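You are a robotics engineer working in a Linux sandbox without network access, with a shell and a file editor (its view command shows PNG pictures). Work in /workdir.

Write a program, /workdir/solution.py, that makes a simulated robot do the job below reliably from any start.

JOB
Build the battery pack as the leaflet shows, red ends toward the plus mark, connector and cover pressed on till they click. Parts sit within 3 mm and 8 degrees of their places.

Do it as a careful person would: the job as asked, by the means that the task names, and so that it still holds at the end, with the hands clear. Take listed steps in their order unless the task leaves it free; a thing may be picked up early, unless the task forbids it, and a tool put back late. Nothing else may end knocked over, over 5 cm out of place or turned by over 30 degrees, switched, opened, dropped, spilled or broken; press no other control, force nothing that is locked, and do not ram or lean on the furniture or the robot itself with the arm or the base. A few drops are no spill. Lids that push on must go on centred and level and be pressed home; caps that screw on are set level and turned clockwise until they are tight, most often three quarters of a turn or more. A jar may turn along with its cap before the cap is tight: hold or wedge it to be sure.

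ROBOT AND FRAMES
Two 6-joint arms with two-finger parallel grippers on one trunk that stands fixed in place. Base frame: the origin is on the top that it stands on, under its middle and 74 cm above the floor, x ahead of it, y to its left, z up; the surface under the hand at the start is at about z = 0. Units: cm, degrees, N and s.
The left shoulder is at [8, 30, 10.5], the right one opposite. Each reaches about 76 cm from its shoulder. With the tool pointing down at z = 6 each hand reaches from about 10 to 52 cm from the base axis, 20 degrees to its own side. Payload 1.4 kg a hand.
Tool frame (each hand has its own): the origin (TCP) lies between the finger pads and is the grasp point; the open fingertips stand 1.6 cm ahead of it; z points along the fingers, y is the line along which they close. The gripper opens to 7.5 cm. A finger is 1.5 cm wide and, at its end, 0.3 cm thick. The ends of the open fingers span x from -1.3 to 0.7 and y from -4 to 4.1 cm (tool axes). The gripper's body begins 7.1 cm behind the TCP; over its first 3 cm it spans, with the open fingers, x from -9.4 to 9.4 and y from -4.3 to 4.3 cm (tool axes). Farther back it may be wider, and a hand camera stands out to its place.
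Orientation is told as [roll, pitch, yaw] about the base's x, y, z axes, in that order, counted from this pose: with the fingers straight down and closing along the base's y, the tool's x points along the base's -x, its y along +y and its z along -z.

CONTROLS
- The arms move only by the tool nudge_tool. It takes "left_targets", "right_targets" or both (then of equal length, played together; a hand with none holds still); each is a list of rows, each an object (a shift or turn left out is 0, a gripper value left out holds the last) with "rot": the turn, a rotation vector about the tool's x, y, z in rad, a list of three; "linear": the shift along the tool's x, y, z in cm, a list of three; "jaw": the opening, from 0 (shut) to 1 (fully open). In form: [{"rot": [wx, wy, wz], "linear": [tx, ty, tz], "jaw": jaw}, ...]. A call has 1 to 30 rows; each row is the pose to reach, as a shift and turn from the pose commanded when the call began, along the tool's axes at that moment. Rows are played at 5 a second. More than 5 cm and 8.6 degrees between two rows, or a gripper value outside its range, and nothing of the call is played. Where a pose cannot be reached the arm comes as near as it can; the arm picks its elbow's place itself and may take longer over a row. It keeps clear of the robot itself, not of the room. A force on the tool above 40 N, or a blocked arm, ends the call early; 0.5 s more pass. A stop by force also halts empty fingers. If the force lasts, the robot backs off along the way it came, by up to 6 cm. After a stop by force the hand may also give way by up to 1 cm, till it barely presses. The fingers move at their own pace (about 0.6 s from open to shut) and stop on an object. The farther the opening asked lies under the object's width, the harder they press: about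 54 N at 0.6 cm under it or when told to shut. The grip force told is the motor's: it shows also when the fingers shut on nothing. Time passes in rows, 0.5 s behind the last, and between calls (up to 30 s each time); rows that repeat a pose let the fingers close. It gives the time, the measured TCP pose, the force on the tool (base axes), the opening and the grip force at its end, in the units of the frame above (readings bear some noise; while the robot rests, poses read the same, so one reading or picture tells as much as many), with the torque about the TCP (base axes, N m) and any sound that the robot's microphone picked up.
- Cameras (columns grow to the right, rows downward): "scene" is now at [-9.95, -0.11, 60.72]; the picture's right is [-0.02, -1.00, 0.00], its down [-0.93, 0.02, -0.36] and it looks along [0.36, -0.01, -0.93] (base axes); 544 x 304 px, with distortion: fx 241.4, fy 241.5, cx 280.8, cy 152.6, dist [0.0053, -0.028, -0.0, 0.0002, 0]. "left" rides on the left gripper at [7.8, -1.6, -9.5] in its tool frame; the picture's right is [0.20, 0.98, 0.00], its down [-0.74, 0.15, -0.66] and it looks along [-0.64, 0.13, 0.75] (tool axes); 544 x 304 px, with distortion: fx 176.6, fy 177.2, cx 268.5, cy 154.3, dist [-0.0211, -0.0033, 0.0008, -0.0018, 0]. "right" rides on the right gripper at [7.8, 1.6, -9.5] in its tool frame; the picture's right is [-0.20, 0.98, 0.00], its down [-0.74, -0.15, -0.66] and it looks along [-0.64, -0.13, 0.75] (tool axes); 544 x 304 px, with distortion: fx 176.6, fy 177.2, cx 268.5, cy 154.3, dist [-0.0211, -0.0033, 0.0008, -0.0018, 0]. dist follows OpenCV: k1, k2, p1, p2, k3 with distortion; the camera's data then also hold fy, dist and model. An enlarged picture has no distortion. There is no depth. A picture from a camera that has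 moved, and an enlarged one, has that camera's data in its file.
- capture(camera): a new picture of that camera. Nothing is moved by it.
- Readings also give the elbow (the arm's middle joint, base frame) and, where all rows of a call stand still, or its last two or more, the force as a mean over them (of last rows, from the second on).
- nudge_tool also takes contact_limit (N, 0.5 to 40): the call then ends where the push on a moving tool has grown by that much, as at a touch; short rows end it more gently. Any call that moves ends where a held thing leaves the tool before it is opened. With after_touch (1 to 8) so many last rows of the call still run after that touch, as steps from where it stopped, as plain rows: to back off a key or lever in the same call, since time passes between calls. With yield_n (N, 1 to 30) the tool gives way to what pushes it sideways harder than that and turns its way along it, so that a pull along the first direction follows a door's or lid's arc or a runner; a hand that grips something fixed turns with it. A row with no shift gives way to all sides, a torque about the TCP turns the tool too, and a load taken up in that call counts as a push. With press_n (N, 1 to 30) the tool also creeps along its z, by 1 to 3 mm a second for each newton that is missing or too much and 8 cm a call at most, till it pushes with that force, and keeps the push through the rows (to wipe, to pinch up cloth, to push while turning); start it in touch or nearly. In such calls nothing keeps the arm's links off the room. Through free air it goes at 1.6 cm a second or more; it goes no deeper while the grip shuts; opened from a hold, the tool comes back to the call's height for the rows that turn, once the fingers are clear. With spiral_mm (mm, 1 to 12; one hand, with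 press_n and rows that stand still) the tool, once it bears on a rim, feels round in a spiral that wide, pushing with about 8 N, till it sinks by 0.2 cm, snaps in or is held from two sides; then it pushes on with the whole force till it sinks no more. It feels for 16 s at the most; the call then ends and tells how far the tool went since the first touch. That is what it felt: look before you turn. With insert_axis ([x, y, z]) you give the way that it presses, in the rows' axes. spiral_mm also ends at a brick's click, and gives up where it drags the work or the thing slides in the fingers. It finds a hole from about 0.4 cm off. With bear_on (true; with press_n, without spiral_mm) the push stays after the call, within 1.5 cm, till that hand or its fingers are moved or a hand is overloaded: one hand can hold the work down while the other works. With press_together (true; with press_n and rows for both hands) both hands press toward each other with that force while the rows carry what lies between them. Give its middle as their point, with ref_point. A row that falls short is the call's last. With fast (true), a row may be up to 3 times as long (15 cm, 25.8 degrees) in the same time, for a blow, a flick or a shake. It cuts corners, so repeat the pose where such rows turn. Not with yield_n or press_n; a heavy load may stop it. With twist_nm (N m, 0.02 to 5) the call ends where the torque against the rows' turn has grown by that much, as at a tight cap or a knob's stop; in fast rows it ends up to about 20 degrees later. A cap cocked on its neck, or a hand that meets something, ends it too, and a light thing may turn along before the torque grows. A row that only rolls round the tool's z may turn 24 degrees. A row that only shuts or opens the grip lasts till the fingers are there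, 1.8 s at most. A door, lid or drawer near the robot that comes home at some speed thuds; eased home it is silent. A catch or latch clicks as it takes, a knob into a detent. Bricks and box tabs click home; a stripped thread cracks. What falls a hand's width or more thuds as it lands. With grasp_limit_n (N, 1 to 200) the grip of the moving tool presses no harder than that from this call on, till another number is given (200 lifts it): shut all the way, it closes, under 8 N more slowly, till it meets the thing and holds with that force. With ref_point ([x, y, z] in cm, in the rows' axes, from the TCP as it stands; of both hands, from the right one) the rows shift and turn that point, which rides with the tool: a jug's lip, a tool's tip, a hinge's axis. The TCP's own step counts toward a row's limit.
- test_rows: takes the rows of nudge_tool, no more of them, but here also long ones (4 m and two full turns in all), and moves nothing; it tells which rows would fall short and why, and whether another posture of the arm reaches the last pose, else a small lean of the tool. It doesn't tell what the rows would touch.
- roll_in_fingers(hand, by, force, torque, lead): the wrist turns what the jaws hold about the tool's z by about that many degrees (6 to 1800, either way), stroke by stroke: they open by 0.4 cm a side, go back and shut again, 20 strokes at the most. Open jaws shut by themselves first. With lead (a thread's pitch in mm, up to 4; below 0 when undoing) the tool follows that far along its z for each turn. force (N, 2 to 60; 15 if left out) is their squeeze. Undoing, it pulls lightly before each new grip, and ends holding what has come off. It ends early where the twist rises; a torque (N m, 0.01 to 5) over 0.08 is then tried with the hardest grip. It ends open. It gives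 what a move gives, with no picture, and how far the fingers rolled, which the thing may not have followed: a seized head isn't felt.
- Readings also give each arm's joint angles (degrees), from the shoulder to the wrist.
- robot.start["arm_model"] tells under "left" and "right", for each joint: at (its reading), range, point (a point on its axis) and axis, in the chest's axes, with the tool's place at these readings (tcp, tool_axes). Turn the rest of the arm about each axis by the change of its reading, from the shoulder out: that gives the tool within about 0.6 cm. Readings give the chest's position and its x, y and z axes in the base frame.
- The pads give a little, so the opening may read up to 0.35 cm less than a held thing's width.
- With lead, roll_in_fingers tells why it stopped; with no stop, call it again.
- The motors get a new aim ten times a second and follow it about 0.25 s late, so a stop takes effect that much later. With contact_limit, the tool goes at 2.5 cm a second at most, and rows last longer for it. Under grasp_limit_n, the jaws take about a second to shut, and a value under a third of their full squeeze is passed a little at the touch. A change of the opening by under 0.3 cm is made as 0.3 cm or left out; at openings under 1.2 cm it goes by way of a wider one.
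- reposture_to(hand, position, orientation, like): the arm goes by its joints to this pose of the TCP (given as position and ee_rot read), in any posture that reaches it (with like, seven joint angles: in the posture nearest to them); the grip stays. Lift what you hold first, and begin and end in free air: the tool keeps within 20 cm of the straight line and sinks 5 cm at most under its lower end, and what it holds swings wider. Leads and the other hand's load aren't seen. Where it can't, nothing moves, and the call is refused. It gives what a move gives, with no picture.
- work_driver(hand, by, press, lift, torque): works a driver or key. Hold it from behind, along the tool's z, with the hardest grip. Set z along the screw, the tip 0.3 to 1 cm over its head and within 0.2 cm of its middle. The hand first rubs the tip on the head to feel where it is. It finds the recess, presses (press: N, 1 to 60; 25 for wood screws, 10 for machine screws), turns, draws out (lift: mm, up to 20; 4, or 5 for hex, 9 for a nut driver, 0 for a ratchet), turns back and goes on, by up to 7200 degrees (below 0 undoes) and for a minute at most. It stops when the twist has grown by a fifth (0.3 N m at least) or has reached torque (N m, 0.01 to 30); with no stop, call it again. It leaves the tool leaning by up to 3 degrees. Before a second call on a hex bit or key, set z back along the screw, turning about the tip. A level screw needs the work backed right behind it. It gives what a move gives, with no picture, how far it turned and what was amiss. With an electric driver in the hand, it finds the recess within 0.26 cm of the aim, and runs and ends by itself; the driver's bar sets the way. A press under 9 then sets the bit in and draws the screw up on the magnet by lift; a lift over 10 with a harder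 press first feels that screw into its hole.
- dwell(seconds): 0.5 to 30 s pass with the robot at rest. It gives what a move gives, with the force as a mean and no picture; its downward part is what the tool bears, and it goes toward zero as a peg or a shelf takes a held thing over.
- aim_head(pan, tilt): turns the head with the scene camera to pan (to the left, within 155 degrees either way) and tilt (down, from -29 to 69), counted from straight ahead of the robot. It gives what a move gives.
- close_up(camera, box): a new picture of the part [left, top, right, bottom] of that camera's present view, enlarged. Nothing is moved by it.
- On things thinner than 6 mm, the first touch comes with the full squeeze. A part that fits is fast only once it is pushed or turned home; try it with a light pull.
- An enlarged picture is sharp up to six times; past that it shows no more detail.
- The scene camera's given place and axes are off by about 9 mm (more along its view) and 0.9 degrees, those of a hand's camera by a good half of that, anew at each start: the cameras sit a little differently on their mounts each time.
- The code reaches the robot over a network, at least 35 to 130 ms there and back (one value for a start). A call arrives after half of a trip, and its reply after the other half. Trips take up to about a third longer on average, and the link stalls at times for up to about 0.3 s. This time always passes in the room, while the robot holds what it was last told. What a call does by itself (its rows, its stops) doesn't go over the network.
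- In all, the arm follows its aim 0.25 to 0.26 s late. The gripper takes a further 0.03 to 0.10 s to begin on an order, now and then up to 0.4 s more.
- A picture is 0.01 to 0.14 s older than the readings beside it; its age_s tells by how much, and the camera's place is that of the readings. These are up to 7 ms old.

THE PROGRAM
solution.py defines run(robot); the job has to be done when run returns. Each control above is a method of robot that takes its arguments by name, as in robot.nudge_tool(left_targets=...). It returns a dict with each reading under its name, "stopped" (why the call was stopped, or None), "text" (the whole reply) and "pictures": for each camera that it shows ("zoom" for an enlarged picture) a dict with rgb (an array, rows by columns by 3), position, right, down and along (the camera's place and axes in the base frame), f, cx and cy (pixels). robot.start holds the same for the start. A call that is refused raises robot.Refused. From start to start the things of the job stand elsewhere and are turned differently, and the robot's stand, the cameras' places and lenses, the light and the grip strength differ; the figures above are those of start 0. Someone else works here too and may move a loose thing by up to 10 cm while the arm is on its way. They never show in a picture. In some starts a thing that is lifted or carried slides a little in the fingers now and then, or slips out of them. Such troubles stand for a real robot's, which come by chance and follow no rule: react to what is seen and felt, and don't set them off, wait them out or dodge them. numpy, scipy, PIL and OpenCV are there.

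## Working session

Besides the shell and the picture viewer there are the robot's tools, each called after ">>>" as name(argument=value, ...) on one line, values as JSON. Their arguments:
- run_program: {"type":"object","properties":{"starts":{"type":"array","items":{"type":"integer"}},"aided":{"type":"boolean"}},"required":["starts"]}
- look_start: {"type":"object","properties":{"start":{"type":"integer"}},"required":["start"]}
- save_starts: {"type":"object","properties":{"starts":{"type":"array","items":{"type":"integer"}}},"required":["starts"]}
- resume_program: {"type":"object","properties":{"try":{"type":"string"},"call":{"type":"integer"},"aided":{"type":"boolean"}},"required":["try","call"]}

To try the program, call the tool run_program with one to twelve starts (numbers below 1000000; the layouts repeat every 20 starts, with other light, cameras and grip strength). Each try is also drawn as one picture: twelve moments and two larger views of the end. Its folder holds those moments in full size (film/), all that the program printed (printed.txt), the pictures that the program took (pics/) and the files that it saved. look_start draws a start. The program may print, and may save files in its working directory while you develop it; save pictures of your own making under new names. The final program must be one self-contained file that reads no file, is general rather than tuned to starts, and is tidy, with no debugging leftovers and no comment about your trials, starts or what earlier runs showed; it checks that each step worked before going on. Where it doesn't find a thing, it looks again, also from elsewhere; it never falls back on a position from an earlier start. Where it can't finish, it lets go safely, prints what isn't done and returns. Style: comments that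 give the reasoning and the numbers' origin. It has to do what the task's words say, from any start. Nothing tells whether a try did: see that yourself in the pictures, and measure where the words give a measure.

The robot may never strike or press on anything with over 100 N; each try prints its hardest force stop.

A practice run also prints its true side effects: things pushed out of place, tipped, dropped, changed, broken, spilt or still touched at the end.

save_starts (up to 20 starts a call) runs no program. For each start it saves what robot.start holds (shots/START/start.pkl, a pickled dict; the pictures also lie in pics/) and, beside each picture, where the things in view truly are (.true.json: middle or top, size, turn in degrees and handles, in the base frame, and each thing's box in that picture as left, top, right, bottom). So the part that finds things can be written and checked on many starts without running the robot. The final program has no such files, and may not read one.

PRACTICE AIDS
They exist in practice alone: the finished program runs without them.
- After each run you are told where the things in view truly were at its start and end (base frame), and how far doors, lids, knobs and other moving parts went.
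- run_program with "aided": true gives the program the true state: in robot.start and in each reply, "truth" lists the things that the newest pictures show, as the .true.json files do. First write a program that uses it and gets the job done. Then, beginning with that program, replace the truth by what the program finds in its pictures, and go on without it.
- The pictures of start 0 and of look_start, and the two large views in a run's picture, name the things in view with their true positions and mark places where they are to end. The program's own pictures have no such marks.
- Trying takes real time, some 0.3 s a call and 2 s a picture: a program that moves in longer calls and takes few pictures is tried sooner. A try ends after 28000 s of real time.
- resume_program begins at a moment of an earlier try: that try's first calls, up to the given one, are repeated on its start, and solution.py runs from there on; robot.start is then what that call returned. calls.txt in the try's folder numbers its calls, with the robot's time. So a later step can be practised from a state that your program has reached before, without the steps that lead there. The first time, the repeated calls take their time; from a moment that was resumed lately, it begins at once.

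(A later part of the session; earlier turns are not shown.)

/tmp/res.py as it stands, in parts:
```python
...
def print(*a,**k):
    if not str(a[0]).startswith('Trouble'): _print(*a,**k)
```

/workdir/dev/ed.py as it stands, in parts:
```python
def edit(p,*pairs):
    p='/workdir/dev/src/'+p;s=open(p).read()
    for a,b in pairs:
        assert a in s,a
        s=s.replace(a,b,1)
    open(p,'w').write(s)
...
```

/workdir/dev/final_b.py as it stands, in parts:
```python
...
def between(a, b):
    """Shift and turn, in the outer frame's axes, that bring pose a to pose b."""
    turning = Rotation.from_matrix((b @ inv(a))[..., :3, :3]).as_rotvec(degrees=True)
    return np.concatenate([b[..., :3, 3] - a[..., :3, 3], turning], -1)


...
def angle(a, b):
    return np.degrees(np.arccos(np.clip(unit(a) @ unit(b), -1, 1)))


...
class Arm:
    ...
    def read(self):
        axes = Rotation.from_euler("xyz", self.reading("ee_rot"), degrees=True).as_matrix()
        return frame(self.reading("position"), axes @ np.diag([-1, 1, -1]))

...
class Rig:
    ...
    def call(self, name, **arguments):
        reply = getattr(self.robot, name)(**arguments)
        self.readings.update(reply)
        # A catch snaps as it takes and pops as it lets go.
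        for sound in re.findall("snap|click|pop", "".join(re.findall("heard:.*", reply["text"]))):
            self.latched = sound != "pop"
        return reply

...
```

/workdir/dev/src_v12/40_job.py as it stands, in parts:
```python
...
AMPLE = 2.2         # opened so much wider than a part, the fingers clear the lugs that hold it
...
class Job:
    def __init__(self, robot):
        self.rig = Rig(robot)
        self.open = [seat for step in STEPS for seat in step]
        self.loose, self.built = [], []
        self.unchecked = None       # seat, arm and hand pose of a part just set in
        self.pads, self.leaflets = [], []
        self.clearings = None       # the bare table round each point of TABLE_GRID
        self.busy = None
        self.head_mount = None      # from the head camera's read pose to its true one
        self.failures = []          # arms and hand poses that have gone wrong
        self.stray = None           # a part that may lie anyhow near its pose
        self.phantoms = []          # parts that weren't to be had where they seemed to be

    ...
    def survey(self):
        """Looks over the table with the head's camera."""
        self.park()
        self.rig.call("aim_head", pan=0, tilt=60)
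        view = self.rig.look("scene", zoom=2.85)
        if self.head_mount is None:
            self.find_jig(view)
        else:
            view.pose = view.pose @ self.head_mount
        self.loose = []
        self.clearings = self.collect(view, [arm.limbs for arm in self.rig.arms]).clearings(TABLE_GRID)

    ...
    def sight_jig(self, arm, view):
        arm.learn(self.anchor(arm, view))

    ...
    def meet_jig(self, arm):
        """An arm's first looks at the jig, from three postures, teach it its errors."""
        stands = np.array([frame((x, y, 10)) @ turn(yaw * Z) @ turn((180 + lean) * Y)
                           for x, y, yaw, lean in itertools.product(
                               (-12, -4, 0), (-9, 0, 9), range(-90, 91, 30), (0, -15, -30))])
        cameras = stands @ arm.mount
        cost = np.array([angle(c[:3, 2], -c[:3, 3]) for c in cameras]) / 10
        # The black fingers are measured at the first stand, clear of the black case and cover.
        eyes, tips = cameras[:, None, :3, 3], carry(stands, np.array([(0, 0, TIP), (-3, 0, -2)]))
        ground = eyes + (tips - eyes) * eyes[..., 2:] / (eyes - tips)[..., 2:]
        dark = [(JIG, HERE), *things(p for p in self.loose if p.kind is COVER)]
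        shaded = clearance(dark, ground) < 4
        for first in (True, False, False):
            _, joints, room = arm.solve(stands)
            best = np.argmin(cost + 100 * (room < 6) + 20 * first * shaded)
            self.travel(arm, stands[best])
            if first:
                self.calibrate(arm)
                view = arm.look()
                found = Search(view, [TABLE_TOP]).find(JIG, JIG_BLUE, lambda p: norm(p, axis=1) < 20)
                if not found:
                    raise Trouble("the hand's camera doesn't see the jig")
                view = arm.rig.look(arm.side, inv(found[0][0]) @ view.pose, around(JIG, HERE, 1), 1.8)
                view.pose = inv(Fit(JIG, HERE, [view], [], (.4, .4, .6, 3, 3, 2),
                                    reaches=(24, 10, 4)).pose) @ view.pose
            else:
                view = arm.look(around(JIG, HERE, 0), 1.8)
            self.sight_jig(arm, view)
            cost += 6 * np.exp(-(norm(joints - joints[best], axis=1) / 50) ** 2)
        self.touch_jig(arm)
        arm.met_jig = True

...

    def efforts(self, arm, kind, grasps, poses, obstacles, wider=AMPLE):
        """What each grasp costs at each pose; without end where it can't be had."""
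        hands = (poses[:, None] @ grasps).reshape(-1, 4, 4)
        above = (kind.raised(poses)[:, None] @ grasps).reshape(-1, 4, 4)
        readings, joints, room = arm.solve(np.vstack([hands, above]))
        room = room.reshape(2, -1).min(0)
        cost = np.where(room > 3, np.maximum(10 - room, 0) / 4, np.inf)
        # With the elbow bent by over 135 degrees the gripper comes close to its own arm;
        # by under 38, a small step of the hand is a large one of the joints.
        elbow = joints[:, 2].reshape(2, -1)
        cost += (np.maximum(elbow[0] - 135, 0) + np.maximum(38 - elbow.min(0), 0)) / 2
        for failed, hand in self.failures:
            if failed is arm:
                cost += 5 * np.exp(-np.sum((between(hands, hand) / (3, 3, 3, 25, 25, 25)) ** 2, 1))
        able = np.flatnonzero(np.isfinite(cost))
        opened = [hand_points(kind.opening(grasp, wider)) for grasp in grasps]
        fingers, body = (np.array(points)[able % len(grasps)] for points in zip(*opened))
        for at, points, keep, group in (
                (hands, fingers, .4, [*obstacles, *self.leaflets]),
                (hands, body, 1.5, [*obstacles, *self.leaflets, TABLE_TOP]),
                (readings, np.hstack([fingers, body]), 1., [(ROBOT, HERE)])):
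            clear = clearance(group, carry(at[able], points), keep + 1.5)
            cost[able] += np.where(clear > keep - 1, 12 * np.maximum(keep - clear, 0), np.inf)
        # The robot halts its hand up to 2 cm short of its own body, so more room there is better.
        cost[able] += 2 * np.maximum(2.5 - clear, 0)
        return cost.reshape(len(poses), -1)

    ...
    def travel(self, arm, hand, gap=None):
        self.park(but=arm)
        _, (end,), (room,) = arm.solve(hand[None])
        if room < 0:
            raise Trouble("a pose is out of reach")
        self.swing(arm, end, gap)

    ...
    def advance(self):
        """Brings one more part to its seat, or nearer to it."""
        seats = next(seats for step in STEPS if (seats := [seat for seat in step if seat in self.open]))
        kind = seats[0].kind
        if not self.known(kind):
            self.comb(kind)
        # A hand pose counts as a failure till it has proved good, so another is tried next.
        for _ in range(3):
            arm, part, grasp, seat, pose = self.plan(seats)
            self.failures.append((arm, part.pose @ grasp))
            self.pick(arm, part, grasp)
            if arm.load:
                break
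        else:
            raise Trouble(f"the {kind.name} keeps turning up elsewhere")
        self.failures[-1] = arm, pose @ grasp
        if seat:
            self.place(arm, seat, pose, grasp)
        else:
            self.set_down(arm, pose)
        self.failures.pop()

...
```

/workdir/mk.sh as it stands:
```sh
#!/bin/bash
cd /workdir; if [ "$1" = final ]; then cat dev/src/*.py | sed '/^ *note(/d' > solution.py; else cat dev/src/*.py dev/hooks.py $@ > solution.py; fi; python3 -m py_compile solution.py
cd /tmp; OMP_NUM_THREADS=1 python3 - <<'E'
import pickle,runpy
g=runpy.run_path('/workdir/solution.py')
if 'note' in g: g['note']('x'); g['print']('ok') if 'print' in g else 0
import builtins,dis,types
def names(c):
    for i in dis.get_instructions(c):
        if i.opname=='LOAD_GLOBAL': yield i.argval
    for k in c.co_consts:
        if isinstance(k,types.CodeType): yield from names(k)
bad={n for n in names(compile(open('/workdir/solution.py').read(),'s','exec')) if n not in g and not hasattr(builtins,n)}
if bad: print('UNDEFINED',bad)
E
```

```bash
cd /workdir && cat > /tmp/e.py <<'E'
exec(open('/workdir/dev/ed.py').read())
edit('40_job.py',
("""        self.head_mount = None      # from the head camera's read pose to its true one
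""","""        self.head_mount = None      # from the head camera's read pose to its true one
        self.pans = itertools.cycle((0, 20, -20))       # where the head looks for the jig
"""),
("""        self.rig.call("aim_head", pan=0, tilt=60)
""","""        self.rig.call("aim_head", pan=next(self.pans) if self.head_mount is None else 0, tilt=60)
"""),
("""        cost = np.array([angle(c[:3, 2], -c[:3, 3]) for c in cameras]) / 10
""","""        cost = np.array([angle(c[:3, 2], -c[:3, 3]) for c in cameras]) / 10 + self.distrust(arm, stands)
"""),
("""            self.travel(arm, stands[best])
            if first:
""","""            self.failures.append((arm, stands[best]))
            self.travel(arm, stands[best])
            if first:
"""),
("""            self.sight_jig(arm, view)
            cost += 6 *""","""            self.sight_jig(arm, view)
            self.failures.pop()
            cost += 6 *"""),
("""        for failed, hand in self.failures:
            if failed is arm:
                cost += 5 * np.exp(-np.sum((between(hands, hand) / (3, 3, 3, 25, 25, 25)) ** 2, 1))
""","""        cost += self.distrust(arm, hands)
"""),
("""    def efforts(self, arm, kind, grasps, poses, obstacles, wider=AMPLE):
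""","""    def distrust(self, arm, hands):
        \"\"\"A hand pose counts as a failure till it has proved good; this is the cost of being
        like one. So after any trouble the next try is made from elsewhere.\"\"\"
        return sum(5 * np.exp(-np.sum((between(hands, hand) / (3, 3, 3, 25, 25, 25)) ** 2, 1))
                   for failed, hand in self.failures if failed is arm)

    def efforts(self, arm, kind, grasps, poses, obstacles, wider=AMPLE):
"""),
("""        # A hand pose counts as a failure till it has proved good, so another is tried next.
""",""))
E
python3 /tmp/e.py; rm -rf dev/src_v12; cp -r dev/src dev/src_v12 && ./mk.sh final && cp solution.py dev/final_b.py && python3 dev/unused.py; awk 'length>104' solution.py | wc -l; md5sum solution.py
```

```text
['run']
set()
0
ebcf8c70a98c436dbf50f9880839f408  solution.py
```

>>> run_program(starts=[10252,10273,10294,10315,10336,10357,10378,10399,10420,10442,10467,10490])

```text
start 10252: the program ran to its end; ended at 656 s after 469 calls; force stops 0; side effects: none; picture: runs/075_start10252/film.png
truly, at the start (base frame, cm): battery cell middle [20.9, 22.5, 1.5], turned 90.0 degrees; battery cell middle [20.9, 17.9, 1.5], turned 90.0 degrees; battery cell middle [20.9, 13.3, 1.5], turned 90.0 degrees; battery cell middle [20.8, 8.7, 1.5], turned 90.0 degrees; battery cell middle [20.9, 4.1, 1.5], turned 90.0 degrees; battery cell middle [20.9, -0.5, 1.5], turned 90.0 degrees; blue contact plate middle [20.9, -16.9, 1.4], turned -90.0 degrees; white contact plate middle [20.9, -6.5, 1.4], turned -90.0 degrees; white contact plate middle [20.9, -22.1, 1.4], turned -90.0 degrees; red contact plate middle [20.9, -11.7, 1.4], turned -90.0 degrees; protection board middle [33.4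, -23.6, 0.9], turned 29.0 degrees; battery connector middle [8.2, 2.0, 0.8], turned 35.0 degrees; battery cover middle [43.9, 9.0, 0.6], turned -90.0 degrees; lid hinge middle [33.9, 36.0, 1.4], turned 0.0 degrees; lid hinge middle [33.9, 41.0, 1.4], turned 0.0 degrees; coin cell middle [26.4, 33.0, 1.0], turned -90.0 degrees
truly, at the end (base frame, cm): battery connector middle [33.3, -12.3, 2.0], turned -90.0 degrees; battery cover middle [33.3, 0.0, 2.8], turned -90.0 degrees; memory stick middle [19.6, 50.0, 1.0], turned -90.0 degrees; processor middle [26.4, 51.8, 1.0], turned 0.0 degrees; memory stick middle [19.6, 39.8, 1.0], turned -90.0 degrees; radio card middle [26.4, 45.0, 1.0], turned -90.0 degrees; port board middle [26.4, 38.5, 1.3], turned -90.0 degrees; speaker middle [33.9, 52.5, 1.4], turned -90.0 degrees; speaker middle [33.9, 47.3, 1.4], turned -90.0 degrees; lid hinge middle [33.9, 41.0, 1.4], turned 0.0 degrees; coin cell middle [26.4, 33.0, 1.0], turned -90.0 degrees; lid hinge middle [33.9, 36.0, 1.4], turned 0.0 degrees; flat battery middle [42.4, 46.0, 1.3], turned -90.0 degrees
The pack is built.

start 10273: the program ran to its end; ended at 673 s after 473 calls; force stops 0; side effects: none; picture: runs/075_start10273/film.png
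truly, at the start (base frame, cm): battery cell middle [25.9, 27.5, 1.5], turned 90.0 degrees; battery cell middle [25.9, 22.9, 1.5], turned 90.0 degrees; battery cell middle [25.9, 18.3, 1.5], turned 90.0 degrees; battery cell middle [25.9, 13.7, 1.5], turned 90.0 degrees; battery cell middle [25.9, 9.1, 1.5], turned 90.0 degrees; battery cell middle [25.6, 2.6, 1.4], turned 86.0 degrees; blue contact plate middle [25.9, -11.9, 1.4], turned -90.0 degrees; white contact plate middle [25.9, -1.5, 1.4], turned -90.0 degrees; white contact plate middle [25.9, -17.1, 1.4], turned -90.0 degrees; red contact plate middle [25.9, -6.7, 1.4], turned -90.0 degrees; protection board middle [36.4, -21.8, 0.9], turned -100.0 degrees; battery connector middle [26.9, -28.6, 0.8], turned 124.0 degrees; battery cover middle [48.3, 15.2, 0.6], turned -89.0 degrees; lid hinge middle [38.9, 41.0, 1.4], turned 0.0 degrees; coin cell middle [31.4, 38.0, 1.0], turned -90.0 degrees; port board middle [31.4, 43.5, 1.3], turned -90.0 degrees
truly, at the end (base frame, cm): battery cell middle [39.1, 5.0, 2.1], turned 0.0 degrees; battery connector middle [38.3, -7.3, 2.0], turned 89.0 degrees; battery cover middle [38.3, 5.0, 2.8], turned -90.0 degrees; memory stick middle [24.6, 55.0, 1.0], turned -90.0 degrees; memory stick middle [24.6, 44.8, 1.0], turned -90.0 degrees; radio card middle [31.4, 50.0, 1.0], turned -90.0 degrees; processor middle [31.4, 56.8, 1.0], turned 0.0 degrees; port board middle [31.4, 43.5, 1.3], turned -90.0 degrees; coin cell middle [31.4, 38.0, 1.0], turned -90.0 degrees; speaker middle [38.9, 52.3, 1.4], turned -90.0 degrees; lid hinge middle [38.9, 46.0, 1.4], turned 0.0 degrees; speaker middle [38.9, 57.5, 1.4], turned -90.0 degrees; lid hinge middle [38.9,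 41.0, 1.4], turned 0.0 degrees; flat battery middle [47.4, 51.0, 1.3], turned -90.0 degrees
The pack is built.

start 10294: the program ran to its end; ended at 644 s after 465 calls; force stops 0; side effects: none; picture: runs/075_start10294/film.png
truly, at the start (base frame, cm): battery cell middle [20.9, 17.5, 1.5], turned 90.0 degrees; battery cell middle [20.9, 12.9, 1.5], turned 90.0 degrees; battery cell middle [20.9, 8.3, 1.5], turned 90.0 degrees; battery cell middle [20.9, 3.7, 1.5], turned 90.0 degrees; battery cell middle [20.9, -0.9, 1.5], turned 90.0 degrees; battery cell middle [20.9, -5.5, 1.5], turned 90.0 degrees; blue contact plate middle [20.9, -21.9, 1.4], turned -90.0 degrees; white contact plate middle [20.9, -11.5, 1.4], turned -90.0 degrees; white contact plate middle [20.9, -27.1, 1.4], turned -90.0 degrees; red contact plate middle [20.9, -16.7, 1.4], turned -90.0 degrees; protection board middle [23.0, -37.6, 0.9], turned 90.0 degrees; battery connector middle [33.6, -24.5, 0.8], turned 101.0 degrees; battery cover middle [41.2, 12.6, 0.6], turned -90.0 degrees; lid hinge middle [33.9, 31.0, 1.4], turned 0.0 degrees; lid hinge middle [33.9, 36.0, 1.4], turned 0.0 degrees; flat battery middle [42.4, 41.0, 1.3], turned -90.0 degrees
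truly, at the end (base frame, cm): battery connector middle [33.3, -17.3, 2.0], turned 89.0 degrees; battery cover middle [33.3, -5.0, 2.8], turned -90.0 degrees; memory stick middle [19.6, 45.0, 1.0], turned -90.0 degrees; processor middle [26.4, 46.8, 1.0], turned 0.0 degrees; radio card middle [26.4, 40.0, 1.0], turned -90.0 degrees; memory stick middle [19.6, 34.8, 1.0], turned -90.0 degrees; speaker middle [33.9, 47.5, 1.4], turned -90.0 degrees; speaker middle [33.9, 42.3, 1.4], turned -90.0 degrees; port board middle [26.4, 33.5, 1.3], turned -90.0 degrees; lid hinge middle [33.9, 36.0, 1.4], turned 0.0 degrees; coin cell middle [26.4, 28.0, 1.0], turned -90.0 degrees; lid hinge middle [33.9, 31.0, 1.4], turned 0.0 degrees; flat battery middle [42.4, 41.0, 1.3], turned -90.0 degrees
The pack is built.

start 10315: the program ran to its end; ended at 708 s after 530 calls; force stops 0; side effects: none; picture: runs/075_start10315/film.png
truly, at the start (base frame, cm): battery cell middle [25.9, 22.5, 1.5], turned 90.0 degrees; battery cell middle [25.9, 17.9, 1.5], turned 90.0 degrees; battery cell middle [25.9, 13.3, 1.5], turned 90.0 degrees; battery cell middle [25.9, 8.7, 1.5], turned 90.0 degrees; battery cell middle [25.9, 4.1, 1.5], turned 90.0 degrees; battery cell middle [25.9, -0.5, 1.5], turned 90.0 degrees; blue contact plate middle [25.9, -16.9, 1.4], turned -90.0 degrees; white contact plate middle [25.9, -22.1, 1.4], turned -90.0 degrees; red contact plate middle [25.9, -11.7, 1.4], turned -90.0 degrees; protection board middle [39.0, -22.3, 0.9], turned -16.0 degrees; battery connector middle [51.3, -27.4, 0.8], turned -12.0 degrees; battery cover middle [48.5, 10.5, 0.6], turned -96.0 degrees; lid hinge middle [38.9, 36.0, 1.4], turned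 0.0 degrees; coin cell middle [31.4, 33.0, 1.0], turned -90.0 degrees; lid hinge middle [38.9, 41.0, 1.4], turned 0.0 degrees; port board middle [31.4, 38.5, 1.3], turned -90.0 degrees
truly, at the end (base frame, cm): battery connector middle [38.3, -12.3, 2.0], turned 90.0 degrees; battery cover middle [38.3, 0.0, 2.8], turned -90.0 degrees; memory stick middle [24.6, 50.0, 1.0], turned -90.0 degrees; memory stick middle [24.6, 39.8, 1.0], turned -90.0 degrees; processor middle [31.4, 51.8, 1.0], turned 0.0 degrees; radio card middle [31.4, 45.0, 1.0], turned -90.0 degrees; port board middle [31.4, 38.5, 1.3], turned -90.0 degrees; speaker middle [38.9, 52.5, 1.4], turned -90.0 degrees; speaker middle [38.9, 47.3, 1.4], turned -90.0 degrees; coin cell middle [31.4, 33.0, 1.0], turned -90.0 degrees; lid hinge middle [38.9, 41.0, 1.4], turned 0.0 degrees; lid hinge middle [38.9, 36.0, 1.4], turned 0.0 degrees; flat battery middle [47.4, 46.0, 1.3], turned -90.0 degrees
The pack is built.

start 10336: the program ran to its end; ended at 631 s after 450 calls; force stops 1, the hardest at 40 N; side effects: none; picture: runs/075_start10336/film.png
truly, at the start (base frame, cm): battery cell middle [25.9, 22.5, 1.5], turned 90.0 degrees; battery cell middle [25.9, 17.9, 1.5], turned 90.0 degrees; battery cell middle [25.6, 13.3, 1.5], turned 90.0 degrees; battery cell middle [25.9, 8.7, 1.5], turned 90.0 degrees; battery cell middle [25.9, 4.1, 1.5], turned 90.0 degrees; battery cell middle [26.0, -0.5, 1.5], turned 90.0 degrees; blue contact plate middle [25.9, -16.9, 1.4], turned -90.0 degrees; white contact plate middle [25.9, -6.5, 1.4], turned -90.0 degrees; white contact plate middle [25.9, -22.1, 1.4], turned -90.0 degrees; red contact plate middle [25.9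, -11.7, 1.4], turned -90.0 degrees; protection board middle [45.2, -14.7, 1.2], turned -115.0 degrees; battery connector middle [34.3, -18.3, 0.8], turned -54.0 degrees; battery cover middle [47.6, 10.7, 0.6], turned -90.0 degrees; lid hinge middle [38.9, 36.0, 1.4], turned 0.0 degrees; coin cell middle [31.4, 33.0, 1.0], turned -90.0 degrees; lid hinge middle [38.9, 41.0, 1.4], turned 0.0 degrees
truly, at the end (base frame, cm): protection board middle [40.6, -0.1, 2.1], turned -90.0 degrees; battery connector middle [38.3, -12.3, 2.0], turned -90.0 degrees; battery cover middle [38.3, 0.0, 2.8], turned -90.0 degrees; memory stick middle [24.6, 50.0, 1.0], turned -90.0 degrees; memory stick middle [24.6, 39.8, 1.0], turned -90.0 degrees; processor middle [31.4, 51.8, 1.0], turned 0.0 degrees; radio card middle [31.4, 45.0, 1.0], turned -90.0 degrees; port board middle [31.4, 38.5, 1.3], turned -90.0 degrees; speaker middle [38.9, 52.5, 1.4], turned -90.0 degrees; speaker middle [38.9, 47.3, 1.4], turned -90.0 degrees; coin cell middle [31.4, 33.0, 1.0], turned -90.0 degrees; lid hinge middle [38.9, 41.0, 1.4], turned 0.0 degrees; lid hinge middle [38.9, 36.0, 1.4], turned 0.0 degrees; flat battery middle [47.4, 46.0, 1.3], turned -90.0 degrees
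The pack is built.

start 10357: the program ran to its end; ended at 675 s after 487 calls; force stops 0; side effects: none; picture: runs/075_start10357/film.png
truly, at the start (base frame, cm): battery cell middle [25.9, 22.5, 1.5], turned 90.0 degrees; battery cell middle [25.9, 17.9, 1.5], turned 90.0 degrees; battery cell middle [25.9, 13.3, 1.5], turned 90.0 degrees; battery cell middle [25.9, 8.7, 1.5], turned 90.0 degrees; battery cell middle [25.8, 4.1, 1.5], turned 90.0 degrees; battery cell middle [26.3, -2.8, 1.4], turned 92.0 degrees; blue contact plate middle [25.9, -16.9, 1.4], turned -90.0 degrees; white contact plate middle [25.9, -6.5, 1.4], turned -90.0 degrees; white contact plate middle [25.9, -22.1, 1.4], turned -90.0 degrees; red contact plate middle [25.9, -11.7, 1.4], turned -90.0 degrees; protection board middle [43.9, -25.7, 0.9], turned -87.0 degrees; battery connector middle [34.0, -18.7, 0.8], turned -13.0 degrees; battery cover middle [48.5, 13.1, 0.6], turned -88.0 degrees; lid hinge middle [38.9, 36.0, 1.4], turned 0.0 degrees; coin cell middle [31.4, 33.0, 1.0], turned -90.0 degrees; lid hinge middle [38.9, 41.0, 1.4], turned 0.0 degrees
truly, at the end (base frame, cm): battery connector middle [38.3, -12.3, 2.0], turned -90.0 degrees; battery cover middle [38.3, 0.0, 2.8], turned -90.0 degrees; memory stick middle [24.6, 50.0, 1.0], turned -90.0 degrees; processor middle [31.4, 51.8, 1.0], turned 0.0 degrees; memory stick middle [24.6, 39.8, 1.0], turned -90.0 degrees; radio card middle [31.4, 45.0, 1.0], turned -90.0 degrees; port board middle [31.4, 38.5, 1.3], turned -90.0 degrees; speaker middle [38.9, 52.5, 1.4], turned -90.0 degrees; speaker middle [38.9, 47.3, 1.4], turned -90.0 degrees; coin cell middle [31.4, 33.0, 1.0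], turned -90.0 degrees; lid hinge middle [38.9, 41.0, 1.4], turned 0.0 degrees; lid hinge middle [38.9, 36.0, 1.4], turned 0.0 degrees; flat battery middle [47.4, 46.0, 1.3], turned -90.0 degrees
The pack is built.

start 10378: the program ran to its end; ended at 694 s after 514 calls; force stops 0; side effects: none; picture: runs/075_start10378/film.png
truly, at the start (base frame, cm): battery cell middle [25.9, 32.5, 1.5], turned 90.0 degrees; battery cell middle [25.9, 27.9, 1.5], turned 90.0 degrees; battery cell middle [26.4, 23.3, 1.5], turned 90.0 degrees; battery cell middle [25.9, 18.7, 1.5], turned 90.0 degrees; battery cell middle [25.9, 14.1, 1.5], turned 90.0 degrees; battery cell middle [26.0, 6.6, 1.4], turned 91.0 degrees; white contact plate middle [25.9, -12.1, 1.4], turned -90.0 degrees; protection board middle [28.6, -22.6, 0.9], turned -45.0 degrees; battery connector middle [18.2, -0.1, 0.8], turned 27.0 degrees; battery cover middle [46.3, 22.9, 0.6], turned -73.0 degrees; coin cell middle [31.4, 43.0, 1.0], turned -90.0 degrees; lid hinge middle [38.9, 46.0, 1.4], turned 0.0 degrees; port board middle [31.4, 48.5, 1.3], turned -90.0 degrees; lid hinge middle [38.9, 51.0, 1.4], turned 0.0 degrees; leaflet middle [64.4, 16.6, 13.3], turned -89.0 degrees; memory stick middle [24.6, 49.8, 1.0], turned -90.0 degrees
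truly, at the end (base frame, cm): battery cell middle [38.9, 10.0, 2.1], turned 0.0 degrees; battery cell middle [39.1, 17.0, 2.1], turned 180.0 degrees; battery cell middle [36.8, 17.0, 2.1], turned 180.0 degrees; battery connector middle [38.3, -2.3, 2.0], turned -90.0 degrees; battery cover middle [38.3, 10.0, 2.8], turned -90.0 degrees; memory stick middle [24.6, 49.8, 1.0], turned -90.0 degrees; memory stick middle [24.6, 60.0, 1.0], turned -90.0 degrees; port board middle [31.4, 48.5, 1.3], turned -90.0 degrees; radio card middle [31.4, 55.0, 1.0], turned -90.0 degrees; coin cell middle [31.4, 43.0, 1.0], turned -90.0 degrees; processor middle [31.4, 61.8, 1.0], turned 0.0 degrees; lid hinge middle [38.9, 51.0, 1.4], turned 0.0 degrees; lid hinge middle [38.9, 46.0, 1.4], turned 0.0 degrees; speaker middle [38.9, 57.3, 1.4], turned -90.0 degrees; speaker middle [38.9, 62.5, 1.4], turned -90.0 degrees; flat battery middle [47.4, 56.0, 1.3], turned -90.0 degrees
The pack is built.

start 10399: the program ran to its end; ended at 661 s after 473 calls; force stops 0; side effects: none; picture: runs/075_start10399/film.png
truly, at the start (base frame, cm): battery cell middle [20.9, 17.5, 1.5], turned 90.0 degrees; battery cell middle [20.9, 12.9, 1.5], turned 90.0 degrees; battery cell middle [20.9, 8.3, 1.5], turned 90.0 degrees; battery cell middle [20.9, 3.7, 1.5], turned 90.0 degrees; battery cell middle [20.9, -0.9, 1.5], turned 90.0 degrees; battery cell middle [20.9, -5.5, 1.5], turned 90.0 degrees; blue contact plate middle [20.9, -21.9, 1.4], turned -90.0 degrees; white contact plate middle [20.9, -11.5, 1.4], turned -90.0 degrees; white contact plate middle [20.9, -27.1, 1.4], turned -90.0 degrees; red contact plate middle [20.9, -16.7, 1.4], turned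 -90.0 degrees; protection board middle [1.8, -13.0, 0.9], turned -32.0 degrees; battery connector middle [38.5, -33.7, 0.8], turned 22.0 degrees; battery cover middle [43.4, 17.9, 0.7], turned -94.0 degrees; lid hinge middle [33.9, 31.0, 1.4], turned 0.0 degrees; lid hinge middle [33.9, 36.0, 1.4], turned 0.0 degrees; flat battery middle [42.4, 41.0, 1.3], turned -90.0 degrees
truly, at the end (base frame, cm): battery connector middle [33.3, -17.3, 2.0], turned 90.0 degrees; battery cover middle [33.3, -5.0, 2.8], turned -90.0 degrees; memory stick middle [19.6, 45.0, 1.0], turned -90.0 degrees; processor middle [26.4, 46.8, 1.0], turned 0.0 degrees; radio card middle [26.4, 40.0, 1.0], turned -90.0 degrees; memory stick middle [19.6, 34.8, 1.0], turned -90.0 degrees; speaker middle [33.9, 47.5, 1.4], turned -90.0 degrees; speaker middle [33.9, 42.3, 1.4], turned -90.0 degrees; port board middle [26.4, 33.5, 1.3], turned -90.0 degrees; lid hinge middle [33.9, 36.0, 1.4], turned 0.0 degrees; coin cell middle [26.4, 28.0, 1.0], turned -90.0 degrees; lid hinge middle [33.9, 31.0, 1.4], turned 0.0 degrees; flat battery middle [42.4, 41.0, 1.3], turned -90.0 degrees
The pack is built.

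start 10420: the program ran to its end; ended at 772 s after 562 calls; force stops 0; side effects: none; picture: runs/075_start10420/film.png
truly, at the start (base frame, cm): battery cell middle [15.9, 22.5, 1.5], turned 90.0 degrees; battery cell middle [15.9, 17.9, 1.5], turned 90.0 degrees; battery cell middle [15.9, 13.3, 1.5], turned 90.0 degrees; battery cell middle [15.9, 8.7, 1.5], turned 90.0 degrees; battery cell middle [15.9, 4.1, 1.5], turned 90.0 degrees; battery cell middle [15.4, -2.8, 1.4], turned 92.0 degrees; blue contact plate middle [15.9, -16.9, 1.4], turned -90.0 degrees; white contact plate middle [15.9, -6.5, 1.4], turned -90.0 degrees; white contact plate middle [15.9, -22.1, 1.4], turned -90.0 degrees; red contact plate middle [15.9, -11.7, 1.4], turned -90.0 degrees; protection board middle [0.6, -16.3, 0.9], turned 78.0 degrees; battery connector middle [36.0, -4.7, 0.8], turned -18.0 degrees; battery cover middle [38.2, 11.1, 0.6], turned -87.0 degrees; lid hinge middle [28.9, 36.0, 1.4], turned 0.0 degrees; lid hinge middle [28.9, 41.0, 1.4], turned 0.0 degrees; flat battery middle [37.4, 46.0, 1.3], turned -90.0 degrees
truly, at the end (base frame, cm): battery connector middle [28.3, -12.3, 2.0], turned -90.0 degrees; battery cover middle [28.3, 0.0, 2.8], turned -90.0 degrees; processor middle [21.4, 51.8, 1.0], turned 0.0 degrees; radio card middle [21.4, 45.0, 1.0], turned -90.0 degrees; speaker middle [28.9, 52.5, 1.4], turned -90.0 degrees; memory stick middle [14.6, 39.8, 1.0], turned -90.0 degrees; speaker middle [28.9, 47.3, 1.4], turned -90.0 degrees; port board middle [21.4, 38.5, 1.3], turned -90.0 degrees; lid hinge middle [28.9, 41.0, 1.4], turned 0.0 degrees; coin cell middle [21.4, 33.0, 1.0], turned -90.0 degrees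; lid hinge middle [28.9, 36.0, 1.4], turned 0.0 degrees; flat battery middle [37.4, 46.0, 1.3], turned -90.0 degrees; leaflet middle [54.3, 74.0, 13.3], turned -90.0 degrees
The pack is built.

start 10442: the program ran to its end; ended at 879 s after 639 calls; force stops 0; side effects: none; picture: runs/075_start10442/film.png
truly, at the start (base frame, cm): battery cell middle [25.9, 27.5, 1.5], turned 90.0 degrees; battery cell middle [25.9, 22.9, 1.5], turned 90.0 degrees; battery cell middle [25.9, 18.3, 1.5], turned 90.0 degrees; battery cell middle [25.9, 13.7, 1.5], turned 90.0 degrees; battery cell middle [25.9, 9.1, 1.5], turned 90.0 degrees; battery cell middle [26.2, 2.2, 1.4], turned 90.0 degrees; blue contact plate middle [25.9, -11.9, 1.4], turned -90.0 degrees; white contact plate middle [25.9, -1.5, 1.4], turned -90.0 degrees; white contact plate middle [25.9, -17.1, 1.4], turned -90.0 degrees; red contact plate middle [25.9, -6.7, 1.4], turned -90.0 degrees; protection board middle [37.7, -15.1, 0.9], turned 0.0 degrees; battery connector middle [51.6, -5.5, 0.8], turned -139.0 degrees; battery cover middle [48.5, 14.1, 0.6], turned -82.0 degrees; lid hinge middle [38.9, 41.0, 1.4], turned 0.0 degrees; coin cell middle [31.4, 38.0, 1.0], turned -90.0 degrees; port board middle [31.4, 43.5, 1.3], turned -90.0 degrees
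truly, at the end (base frame, cm): battery cell middle [38.9, 5.0, 2.1], turned 0.0 degrees; battery connector middle [38.3, -7.3, 2.0], turned 90.0 degrees; battery cover middle [38.3, 5.0, 2.8], turned -90.0 degrees; memory stick middle [24.6, 55.0, 1.0], turned -90.0 degrees; memory stick middle [24.6, 44.8, 1.0], turned -90.0 degrees; radio card middle [31.4, 50.0, 1.0], turned -90.0 degrees; processor middle [31.4, 56.8, 1.0], turned 0.0 degrees; port board middle [31.4, 43.5, 1.3], turned -90.0 degrees; coin cell middle [31.4, 38.0, 1.0], turned -90.0 degrees; speaker middle [38.9, 52.3, 1.4], turned -90.0 degrees; lid hinge middle [38.9, 46.0, 1.4], turned 0.0 degrees; speaker middle [38.9, 57.5, 1.4], turned -90.0 degrees; lid hinge middle [38.9, 41.0, 1.4], turned 0.0 degrees; flat battery middle [47.4, 51.0, 1.3], turned -90.0 degrees
Trouble: the cover doesn't sit in its seat.
Trouble: something holds the hand off its place.
The pack is built.

start 10467: the program ran to its end; ended at 657 s after 452 calls; force stops 0; side effects: none; picture: runs/075_start10467/film.png
truly, at the start (base frame, cm): battery cell middle [25.9, 12.5, 1.5], turned 90.0 degrees; battery cell middle [25.9, 7.9, 1.5], turned 90.0 degrees; battery cell middle [25.9, 3.3, 1.5], turned 90.0 degrees; battery cell middle [25.9, -1.3, 1.5], turned 90.0 degrees; battery cell middle [25.9, -5.9, 1.5], turned 90.0 degrees; battery cell middle [25.9, -10.5, 1.5], turned 90.0 degrees; blue contact plate middle [25.9, -26.9, 1.4], turned -90.0 degrees; white contact plate middle [25.9, -16.5, 1.4], turned -90.0 degrees; white contact plate middle [25.9, -32.1, 1.4], turned -90.0 degrees; red contact plate middle [25.9, -21.7, 1.4], turned -90.0 degrees; protection board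 middle [40.0, -38.7, 0.9], turned 41.0 degrees; battery connector middle [17.6, -11.9, 0.8], turned -51.0 degrees; battery cover middle [46.9, 5.7, 0.6], turned -80.0 degrees; lid hinge middle [38.9, 31.0, 1.4], turned 0.0 degrees; lid hinge middle [38.9, 26.0, 1.4], turned 0.0 degrees; speaker middle [38.9, 37.3, 1.4], turned -90.0 degrees
truly, at the end (base frame, cm): battery connector middle [38.3, -22.3, 2.0], turned -91.0 degrees; battery cover middle [38.3, -10.0, 2.8], turned -90.0 degrees; memory stick middle [24.6, 40.0, 1.0], turned -90.0 degrees; processor middle [31.4, 41.8, 1.0], turned 0.0 degrees; radio card middle [31.4, 35.0, 1.0], turned -90.0 degrees; memory stick middle [24.6, 29.8, 1.0], turned -90.0 degrees; speaker middle [38.9, 42.5, 1.4], turned -90.0 degrees; speaker middle [38.9, 37.3, 1.4], turned -90.0 degrees; port board middle [31.4, 28.5, 1.3], turned -90.0 degrees; lid hinge middle [38.9, 31.0, 1.4], turned 0.0 degrees; coin cell middle [31.4, 23.0, 1.0], turned -90.0 degrees; lid hinge middle [38.9, 26.0, 1.4], turned 0.0 degrees; flat battery middle [47.4, 36.0, 1.3], turned -90.0 degrees
The pack is built.

start 10490: the program ran to its end; ended at 699 s after 488 calls; force stops 0; side effects: none; picture: runs/075_start10490/film.png
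truly, at the start (base frame, cm): battery cell middle [20.9, 17.5, 1.5], turned 90.0 degrees; battery cell middle [20.9, 12.9, 1.5], turned 90.0 degrees; battery cell middle [21.3, 8.3, 1.5], turned 90.0 degrees; battery cell middle [20.9, 3.7, 1.5], turned 90.0 degrees; battery cell middle [20.9, -0.9, 1.5], turned 90.0 degrees; battery cell middle [20.9, -5.5, 1.5], turned 90.0 degrees; blue contact plate middle [20.9, -21.9, 1.4], turned -90.0 degrees; white contact plate middle [20.9, -11.5, 1.4], turned -90.0 degrees; white contact plate middle [20.9, -27.1, 1.4], turned -90.0 degrees; red contact plate middle [20.9, -16.7, 1.4], turned -90.0 degrees; protection board middle [34.1, -25.4, 0.9], turned 1.0 degrees; battery connector middle [26.9, -33.5, 0.8], turned -146.0 degrees; battery cover middle [42.2, 6.8, 0.6], turned -86.0 degrees; lid hinge middle [33.9, 31.0, 1.4], turned 0.0 degrees; lid hinge middle [33.9, 36.0, 1.4], turned 0.0 degrees; flat battery middle [42.4, 41.0, 1.3], turned -90.0 degrees
truly, at the end (base frame, cm): battery connector middle [33.3, -17.3, 2.0], turned -90.0 degrees; battery cover middle [33.3, -5.0, 2.8], turned -90.0 degrees; memory stick middle [19.6, 45.0, 1.0], turned -90.0 degrees; processor middle [26.4, 46.8, 1.0], turned 0.0 degrees; radio card middle [26.4, 40.0, 1.0], turned -90.0 degrees; memory stick middle [19.6, 34.8, 1.0], turned -90.0 degrees; speaker middle [33.9, 47.5, 1.4], turned -90.0 degrees; speaker middle [33.9, 42.3, 1.4], turned -90.0 degrees; port board middle [26.4, 33.5, 1.3], turned -90.0 degrees; lid hinge middle [33.9, 36.0, 1.4], turned 0.0 degrees; coin cell middle [26.4, 28.0, 1.0], turned -90.0 degrees; lid hinge middle [33.9, 31.0, 1.4], turned 0.0 degrees; flat battery middle [42.4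, 41.0, 1.3], turned -90.0 degrees
The pack is built.
```

View /workdir/runs/075_start10442/film.png

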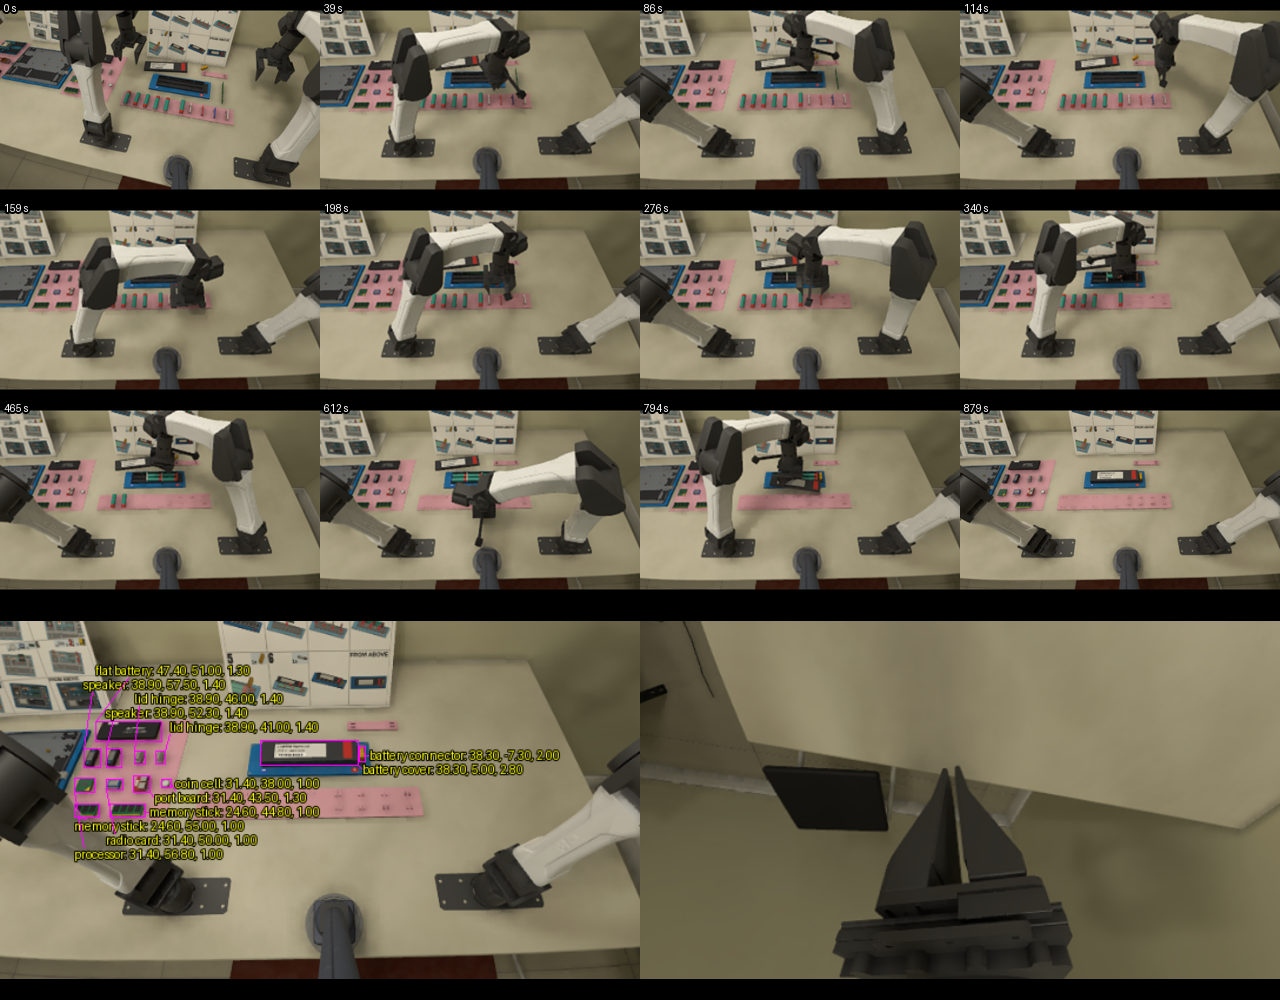

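```bash
cd /workdir && ls runs/075_start10442 runs/075_start10442/pics | head -20; ls runs/075_start10442/pics | wc -l; tail -190 runs/075_start10442/calls.txt | cut -c1-110 | awk '{print}' | grep -v close_up | head -5; grep -n -i "force\|stop" runs/075_start10336/calls.txt | cut -c1-200 | head; cat dev/final_check.py
```

```text
runs/075_start10442:
calls.txt
film
film.png
pics
printed.txt
solution.py

runs/075_start10442/pics:
000_left.json
000_left.png
000_right.json
000_right.png
000_scene.json
000_scene.png
008_zoom.json
008_zoom.png
009_zoom.json
009_zoom.png
010_zoom.json
326
450 663.5 s nudge_tool
451 664.6 s nudge_tool
452 666.3 s nudge_tool
454 669.0 s nudge_tool
456 670.8 s nudge_tool
import pickle,glob,sys,numpy as np,collections
W=collections.defaultdict(list)
for pat in sys.argv[1:]:
  for d in sorted(glob.glob('/workdir/runs/%s_*'%pat)):
    try: c=pickle.load(open(d+'/calls.pkl','rb'))
    except Exception as e: print(d,'no calls');continue
    def g(n,count=1):
        for i in range(len(c)-1,-1,-1):
            t=[a for a in c[i][2].get('truth') or [] if n in a['name']]
            if len(t)>=count:
                if len(c)-i>60: print(d,'old',n,len(c)-i)
                return t
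    cov=np.array(g('battery cover')[0]['centre']); bad=[]
    def chk(a,goal,yaw,tilt,nm):
        e=np.array(a['centre'])-(*cov[:2],0)-goal
        dy=(a['yaw']-yaw+90)%180-90 if yaw is not None else 0
        W[nm].append([*e,dy,a['tilt']-tilt])
        if np.linalg.norm(e)>.22 or abs(dy)>3 or abs(a['tilt']-tilt)>3: bad.append((a['name'],e.round(1).tolist(),dy,a['tilt']))
    chk(g('protection board')[0],(2.37,0,2.1),90,0,'board')
    for a in g('blue contact')+g('red contact')+g('white contact',2):
        y=a['centre'][1]-cov[1]
        gy={'blue':10.65,'red':-10.65}.get(a['name'].split()[0],3.55*np.sign(y))
        chk(a,(-.365,gy,2.1),90,0,'plate')
    for a in g('battery cell',6):
        e=np.array(a['centre'])-cov
        chk(a,(.73 if e[0]>-.4 else -1.47,7.1*round(e[1]/7.1),2.1),None,90,'cell')
    chk(g('battery connector')[0],(0,-12.35,2.0),90,0,'conn')
    W['cover'].append([cov[2],g('battery cover')[0]['yaw'],g('battery cover')[0]['tilt'],0,0])
    if bad: print(d.split('/')[-1],bad)
for k,v in W.items(): print(k,len(v),np.min(v,0).round(2),np.max(v,0).round(2))
print(np.bincount(np.array(W['plate'])[:,4].astype(int)))
```

```bash
cd /workdir && ./mk.sh
```

```text
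(no output)
```

>>> run_program(starts=[10442,10336], aided=true)

```text
start 10442: the program ran to its end; ended at 785 s after 548 calls; force stops 0; side effects: none; picture: runs/076_start10442/film.png
truly, at the start (base frame, cm): battery cell middle [25.9, 27.5, 1.5], turned 90.0 degrees; battery cell middle [25.9, 22.9, 1.5], turned 90.0 degrees; battery cell middle [25.9, 18.3, 1.5], turned 90.0 degrees; battery cell middle [25.9, 13.7, 1.5], turned 90.0 degrees; battery cell middle [25.9, 9.1, 1.5], turned 90.0 degrees; battery cell middle [26.2, 2.2, 1.4], turned 90.0 degrees; blue contact plate middle [25.9, -11.9, 1.4], turned -90.0 degrees; white contact plate middle [25.9, -1.5, 1.4], turned -90.0 degrees; white contact plate middle [25.9, -17.1, 1.4], turned -90.0 degrees; red contact plate middle [25.9, -6.7, 1.4], turned -90.0 degrees; protection board middle [37.7, -15.1, 0.9], turned 0.0 degrees; battery connector middle [51.6, -5.5, 0.8], turned -139.0 degrees; battery cover middle [48.5, 14.1, 0.6], turned -82.0 degrees; lid hinge middle [38.9, 41.0, 1.4], turned 0.0 degrees; coin cell middle [31.4, 38.0, 1.0], turned -90.0 degrees; port board middle [31.4, 43.5, 1.3], turned -90.0 degrees
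truly, at the end (base frame, cm): battery cell middle [38.9, 4.9, 2.1], turned 0.0 degrees; battery connector middle [38.3, -7.3, 2.0], turned 89.0 degrees; battery cover middle [38.3, 5.0, 2.8], turned -90.0 degrees; memory stick middle [24.6, 55.0, 1.0], turned -90.0 degrees; memory stick middle [24.6, 44.8, 1.0], turned -90.0 degrees; radio card middle [31.4, 50.0, 1.0], turned -90.0 degrees; processor middle [31.4, 56.8, 1.0], turned 0.0 degrees; port board middle [31.4, 43.5, 1.3], turned -90.0 degrees; coin cell middle [31.4, 38.0, 1.0], turned -90.0 degrees; speaker middle [38.9, 52.3, 1.4], turned -90.0 degrees; lid hinge middle [38.9, 46.0, 1.4], turned 0.0 degrees; speaker middle [38.9, 57.5, 1.4], turned -90.0 degrees; lid hinge middle [38.9, 41.0, 1.4], turned 0.0 degrees; flat battery middle [47.4, 51.0, 1.3], turned -90.0 degrees
The pack is built.

start 10336: the program ran to its end; ended at 648 s after 465 calls; force stops 0; side effects: none; picture: runs/076_start10336/film.png
truly, at the start (base frame, cm): battery cell middle [25.9, 22.5, 1.5], turned 90.0 degrees; battery cell middle [25.9, 17.9, 1.5], turned 90.0 degrees; battery cell middle [25.6, 13.3, 1.5], turned 90.0 degrees; battery cell middle [25.9, 8.7, 1.5], turned 90.0 degrees; battery cell middle [25.9, 4.1, 1.5], turned 90.0 degrees; battery cell middle [26.0, -0.5, 1.5], turned 90.0 degrees; blue contact plate middle [25.9, -16.9, 1.4], turned -90.0 degrees; white contact plate middle [25.9, -6.5, 1.4], turned -90.0 degrees; white contact plate middle [25.9, -22.1, 1.4], turned -90.0 degrees; red contact plate middle [25.9, -11.7, 1.4], turned -90.0 degrees; protection board middle [45.2, -14.7, 1.2], turned -115.0 degrees; battery connector middle [34.3, -18.3, 0.8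], turned -54.0 degrees; battery cover middle [47.6, 10.7, 0.6], turned -90.0 degrees; lid hinge middle [38.9, 36.0, 1.4], turned 0.0 degrees; coin cell middle [31.4, 33.0, 1.0], turned -90.0 degrees; lid hinge middle [38.9, 41.0, 1.4], turned 0.0 degrees
truly, at the end (base frame, cm): protection board middle [40.6, 0.0, 2.1], turned -90.0 degrees; battery connector middle [38.3, -12.3, 2.0], turned -91.0 degrees; battery cover middle [38.3, 0.0, 2.8], turned -90.0 degrees; memory stick middle [24.6, 50.0, 1.0], turned -90.0 degrees; memory stick middle [24.6, 39.8, 1.0], turned -90.0 degrees; processor middle [31.4, 51.8, 1.0], turned 0.0 degrees; radio card middle [31.4, 45.0, 1.0], turned -90.0 degrees; port board middle [31.4, 38.5, 1.3], turned -90.0 degrees; speaker middle [38.9, 52.5, 1.4], turned -90.0 degrees; speaker middle [38.9, 47.3, 1.4], turned -90.0 degrees; coin cell middle [31.4, 33.0, 1.0], turned -90.0 degrees; lid hinge middle [38.9, 41.0, 1.4], turned 0.0 degrees; lid hinge middle [38.9, 36.0, 1.4], turned 0.0 degrees; flat battery middle [47.4, 46.0, 1.3], turned -90.0 degrees
The pack is built.
```

```bash
cd /workdir && cp dev/final_b.py solution.py; awk '$1>=490{printf "%s:%s:%s ", $1,int($2),substr($4,1,3)}' runs/075_start10442/calls.txt; echo; python3 - <<'E'
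import glob,cv2,numpy as np
fs=[f for f in sorted(glob.glob('/workdir/runs/075_start10442/pics/*zoom.png')) if int(f.split('/')[-1][:3])>=495]
print(len(fs),[f.split('/')[-1][:3] for f in fs])
ims=[]
for f in fs[:48]:
    im=cv2.resize(cv2.imread(f),(240,134),interpolation=cv2.INTER_AREA);im=((im/255.)**.75*255).astype(np.uint8);cv2.putText(im,f.split('/')[-1][:3],(2,12),0,.45,(0,0,255),1);ims.append(im)
while len(ims)%6: ims.append(ims[0]*0)
cv2.imwrite('/tmp/o.png',np.vstack([np.hstack(ims[i:i+6]) for i in range(0,len(ims),6)]))
E
```

```text
490:713:nud 491:714:nud 492:716:nud 493:718:nud 494:719:rep 495:720:nud 496:721:nud 497:722:nud 498:722:clo 499:722:clo 500:724:nud 501:724:clo 502:726:nud 503:727:nud 504:728:nud 505:729:rep 506:730:nud 507:735:nud 508:735:clo 509:735:clo 510:735:clo 511:735:clo 512:735:clo 513:738:nud 514:738:clo 515:738:clo 516:738:clo 517:738:clo 518:738:clo 519:742:nud 520:743:nud 521:744:nud 522:746:nud 523:746:rep 524:748:nud 525:749:nud 526:749:clo 527:751:nud 528:754:nud 529:756:nud 530:757:nud 531:759:nud 532:759:rep 533:761:nud 534:762:nud 535:763:nud 536:769:nud 537:770:nud 538:771:aim 539:771:clo 540:771:clo 541:771:clo 542:771:clo 543:771:clo 544:771:clo 545:772:clo 546:772:clo 547:772:clo 548:772:clo 549:781:nud 550:781:clo 551:781:clo 552:782:nud 553:784:nud 554:785:nud 555:785:clo 556:786:nud 557:787:nud 558:788:nud 559:788:clo 560:789:nud 561:793:nud 562:793:clo 563:794:nud 564:795:nud 565:796:nud 566:797:nud 567:798:nud 568:799:nud 569:800:nud 570:801:rep 571:802:nud 572:804:nud 573:806:nud 574:807:nud 575:809:nud 576:810:rep 577:811:nud 578:812:nud 579:813:nud 580:819:nud 581:820:aim 582:820:clo 583:820:clo 584:820:clo 585:820:clo 586:820:clo 587:820:clo 588:820:clo 589:820:clo 590:820:clo 591:820:clo 592:828:nud 593:828:clo 594:828:clo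 595:830:nud 596:831:nud 597:832:nud 598:832:clo 599:834:nud 600:835:nud 601:836:nud 602:836:clo 603:838:nud 604:840:nud 605:840:clo 606:841:nud 607:842:nud 608:843:nud 609:843:clo 610:844:nud 611:845:nud 612:846:nud 613:847:nud 614:848:nud 615:849:nud 616:850:nud 617:852:nud 618:854:nud 619:855:rep 620:856:nud 621:857:nud 622:858:nud 623:858:clo 624:858:clo 625:860:nud 626:860:clo 627:861:nud 628:862:nud 629:863:nud 630:864:nud 631:865:nud 632:866:nud 633:868:nud 634:869:nud 635:870:rep 636:871:nud 637:872:nud 638:873:nud 639:879:nud 
56 ['498', '500', '516', '517', '521', '525', '528', '530', '545', '546', '548', '555', '556', '557', '558', '559', '561', '562', '563', '564', '565', '573', '587', '588', '589', '590', '591', '592', '593', '594', '595', '596', '598', '599', '603', '607', '610', '631', '632', '633', '634', '635', '636', '637', '638', '639', '640', '642', '643', '647', '652', '655', '659', '673', '674', '676']
```

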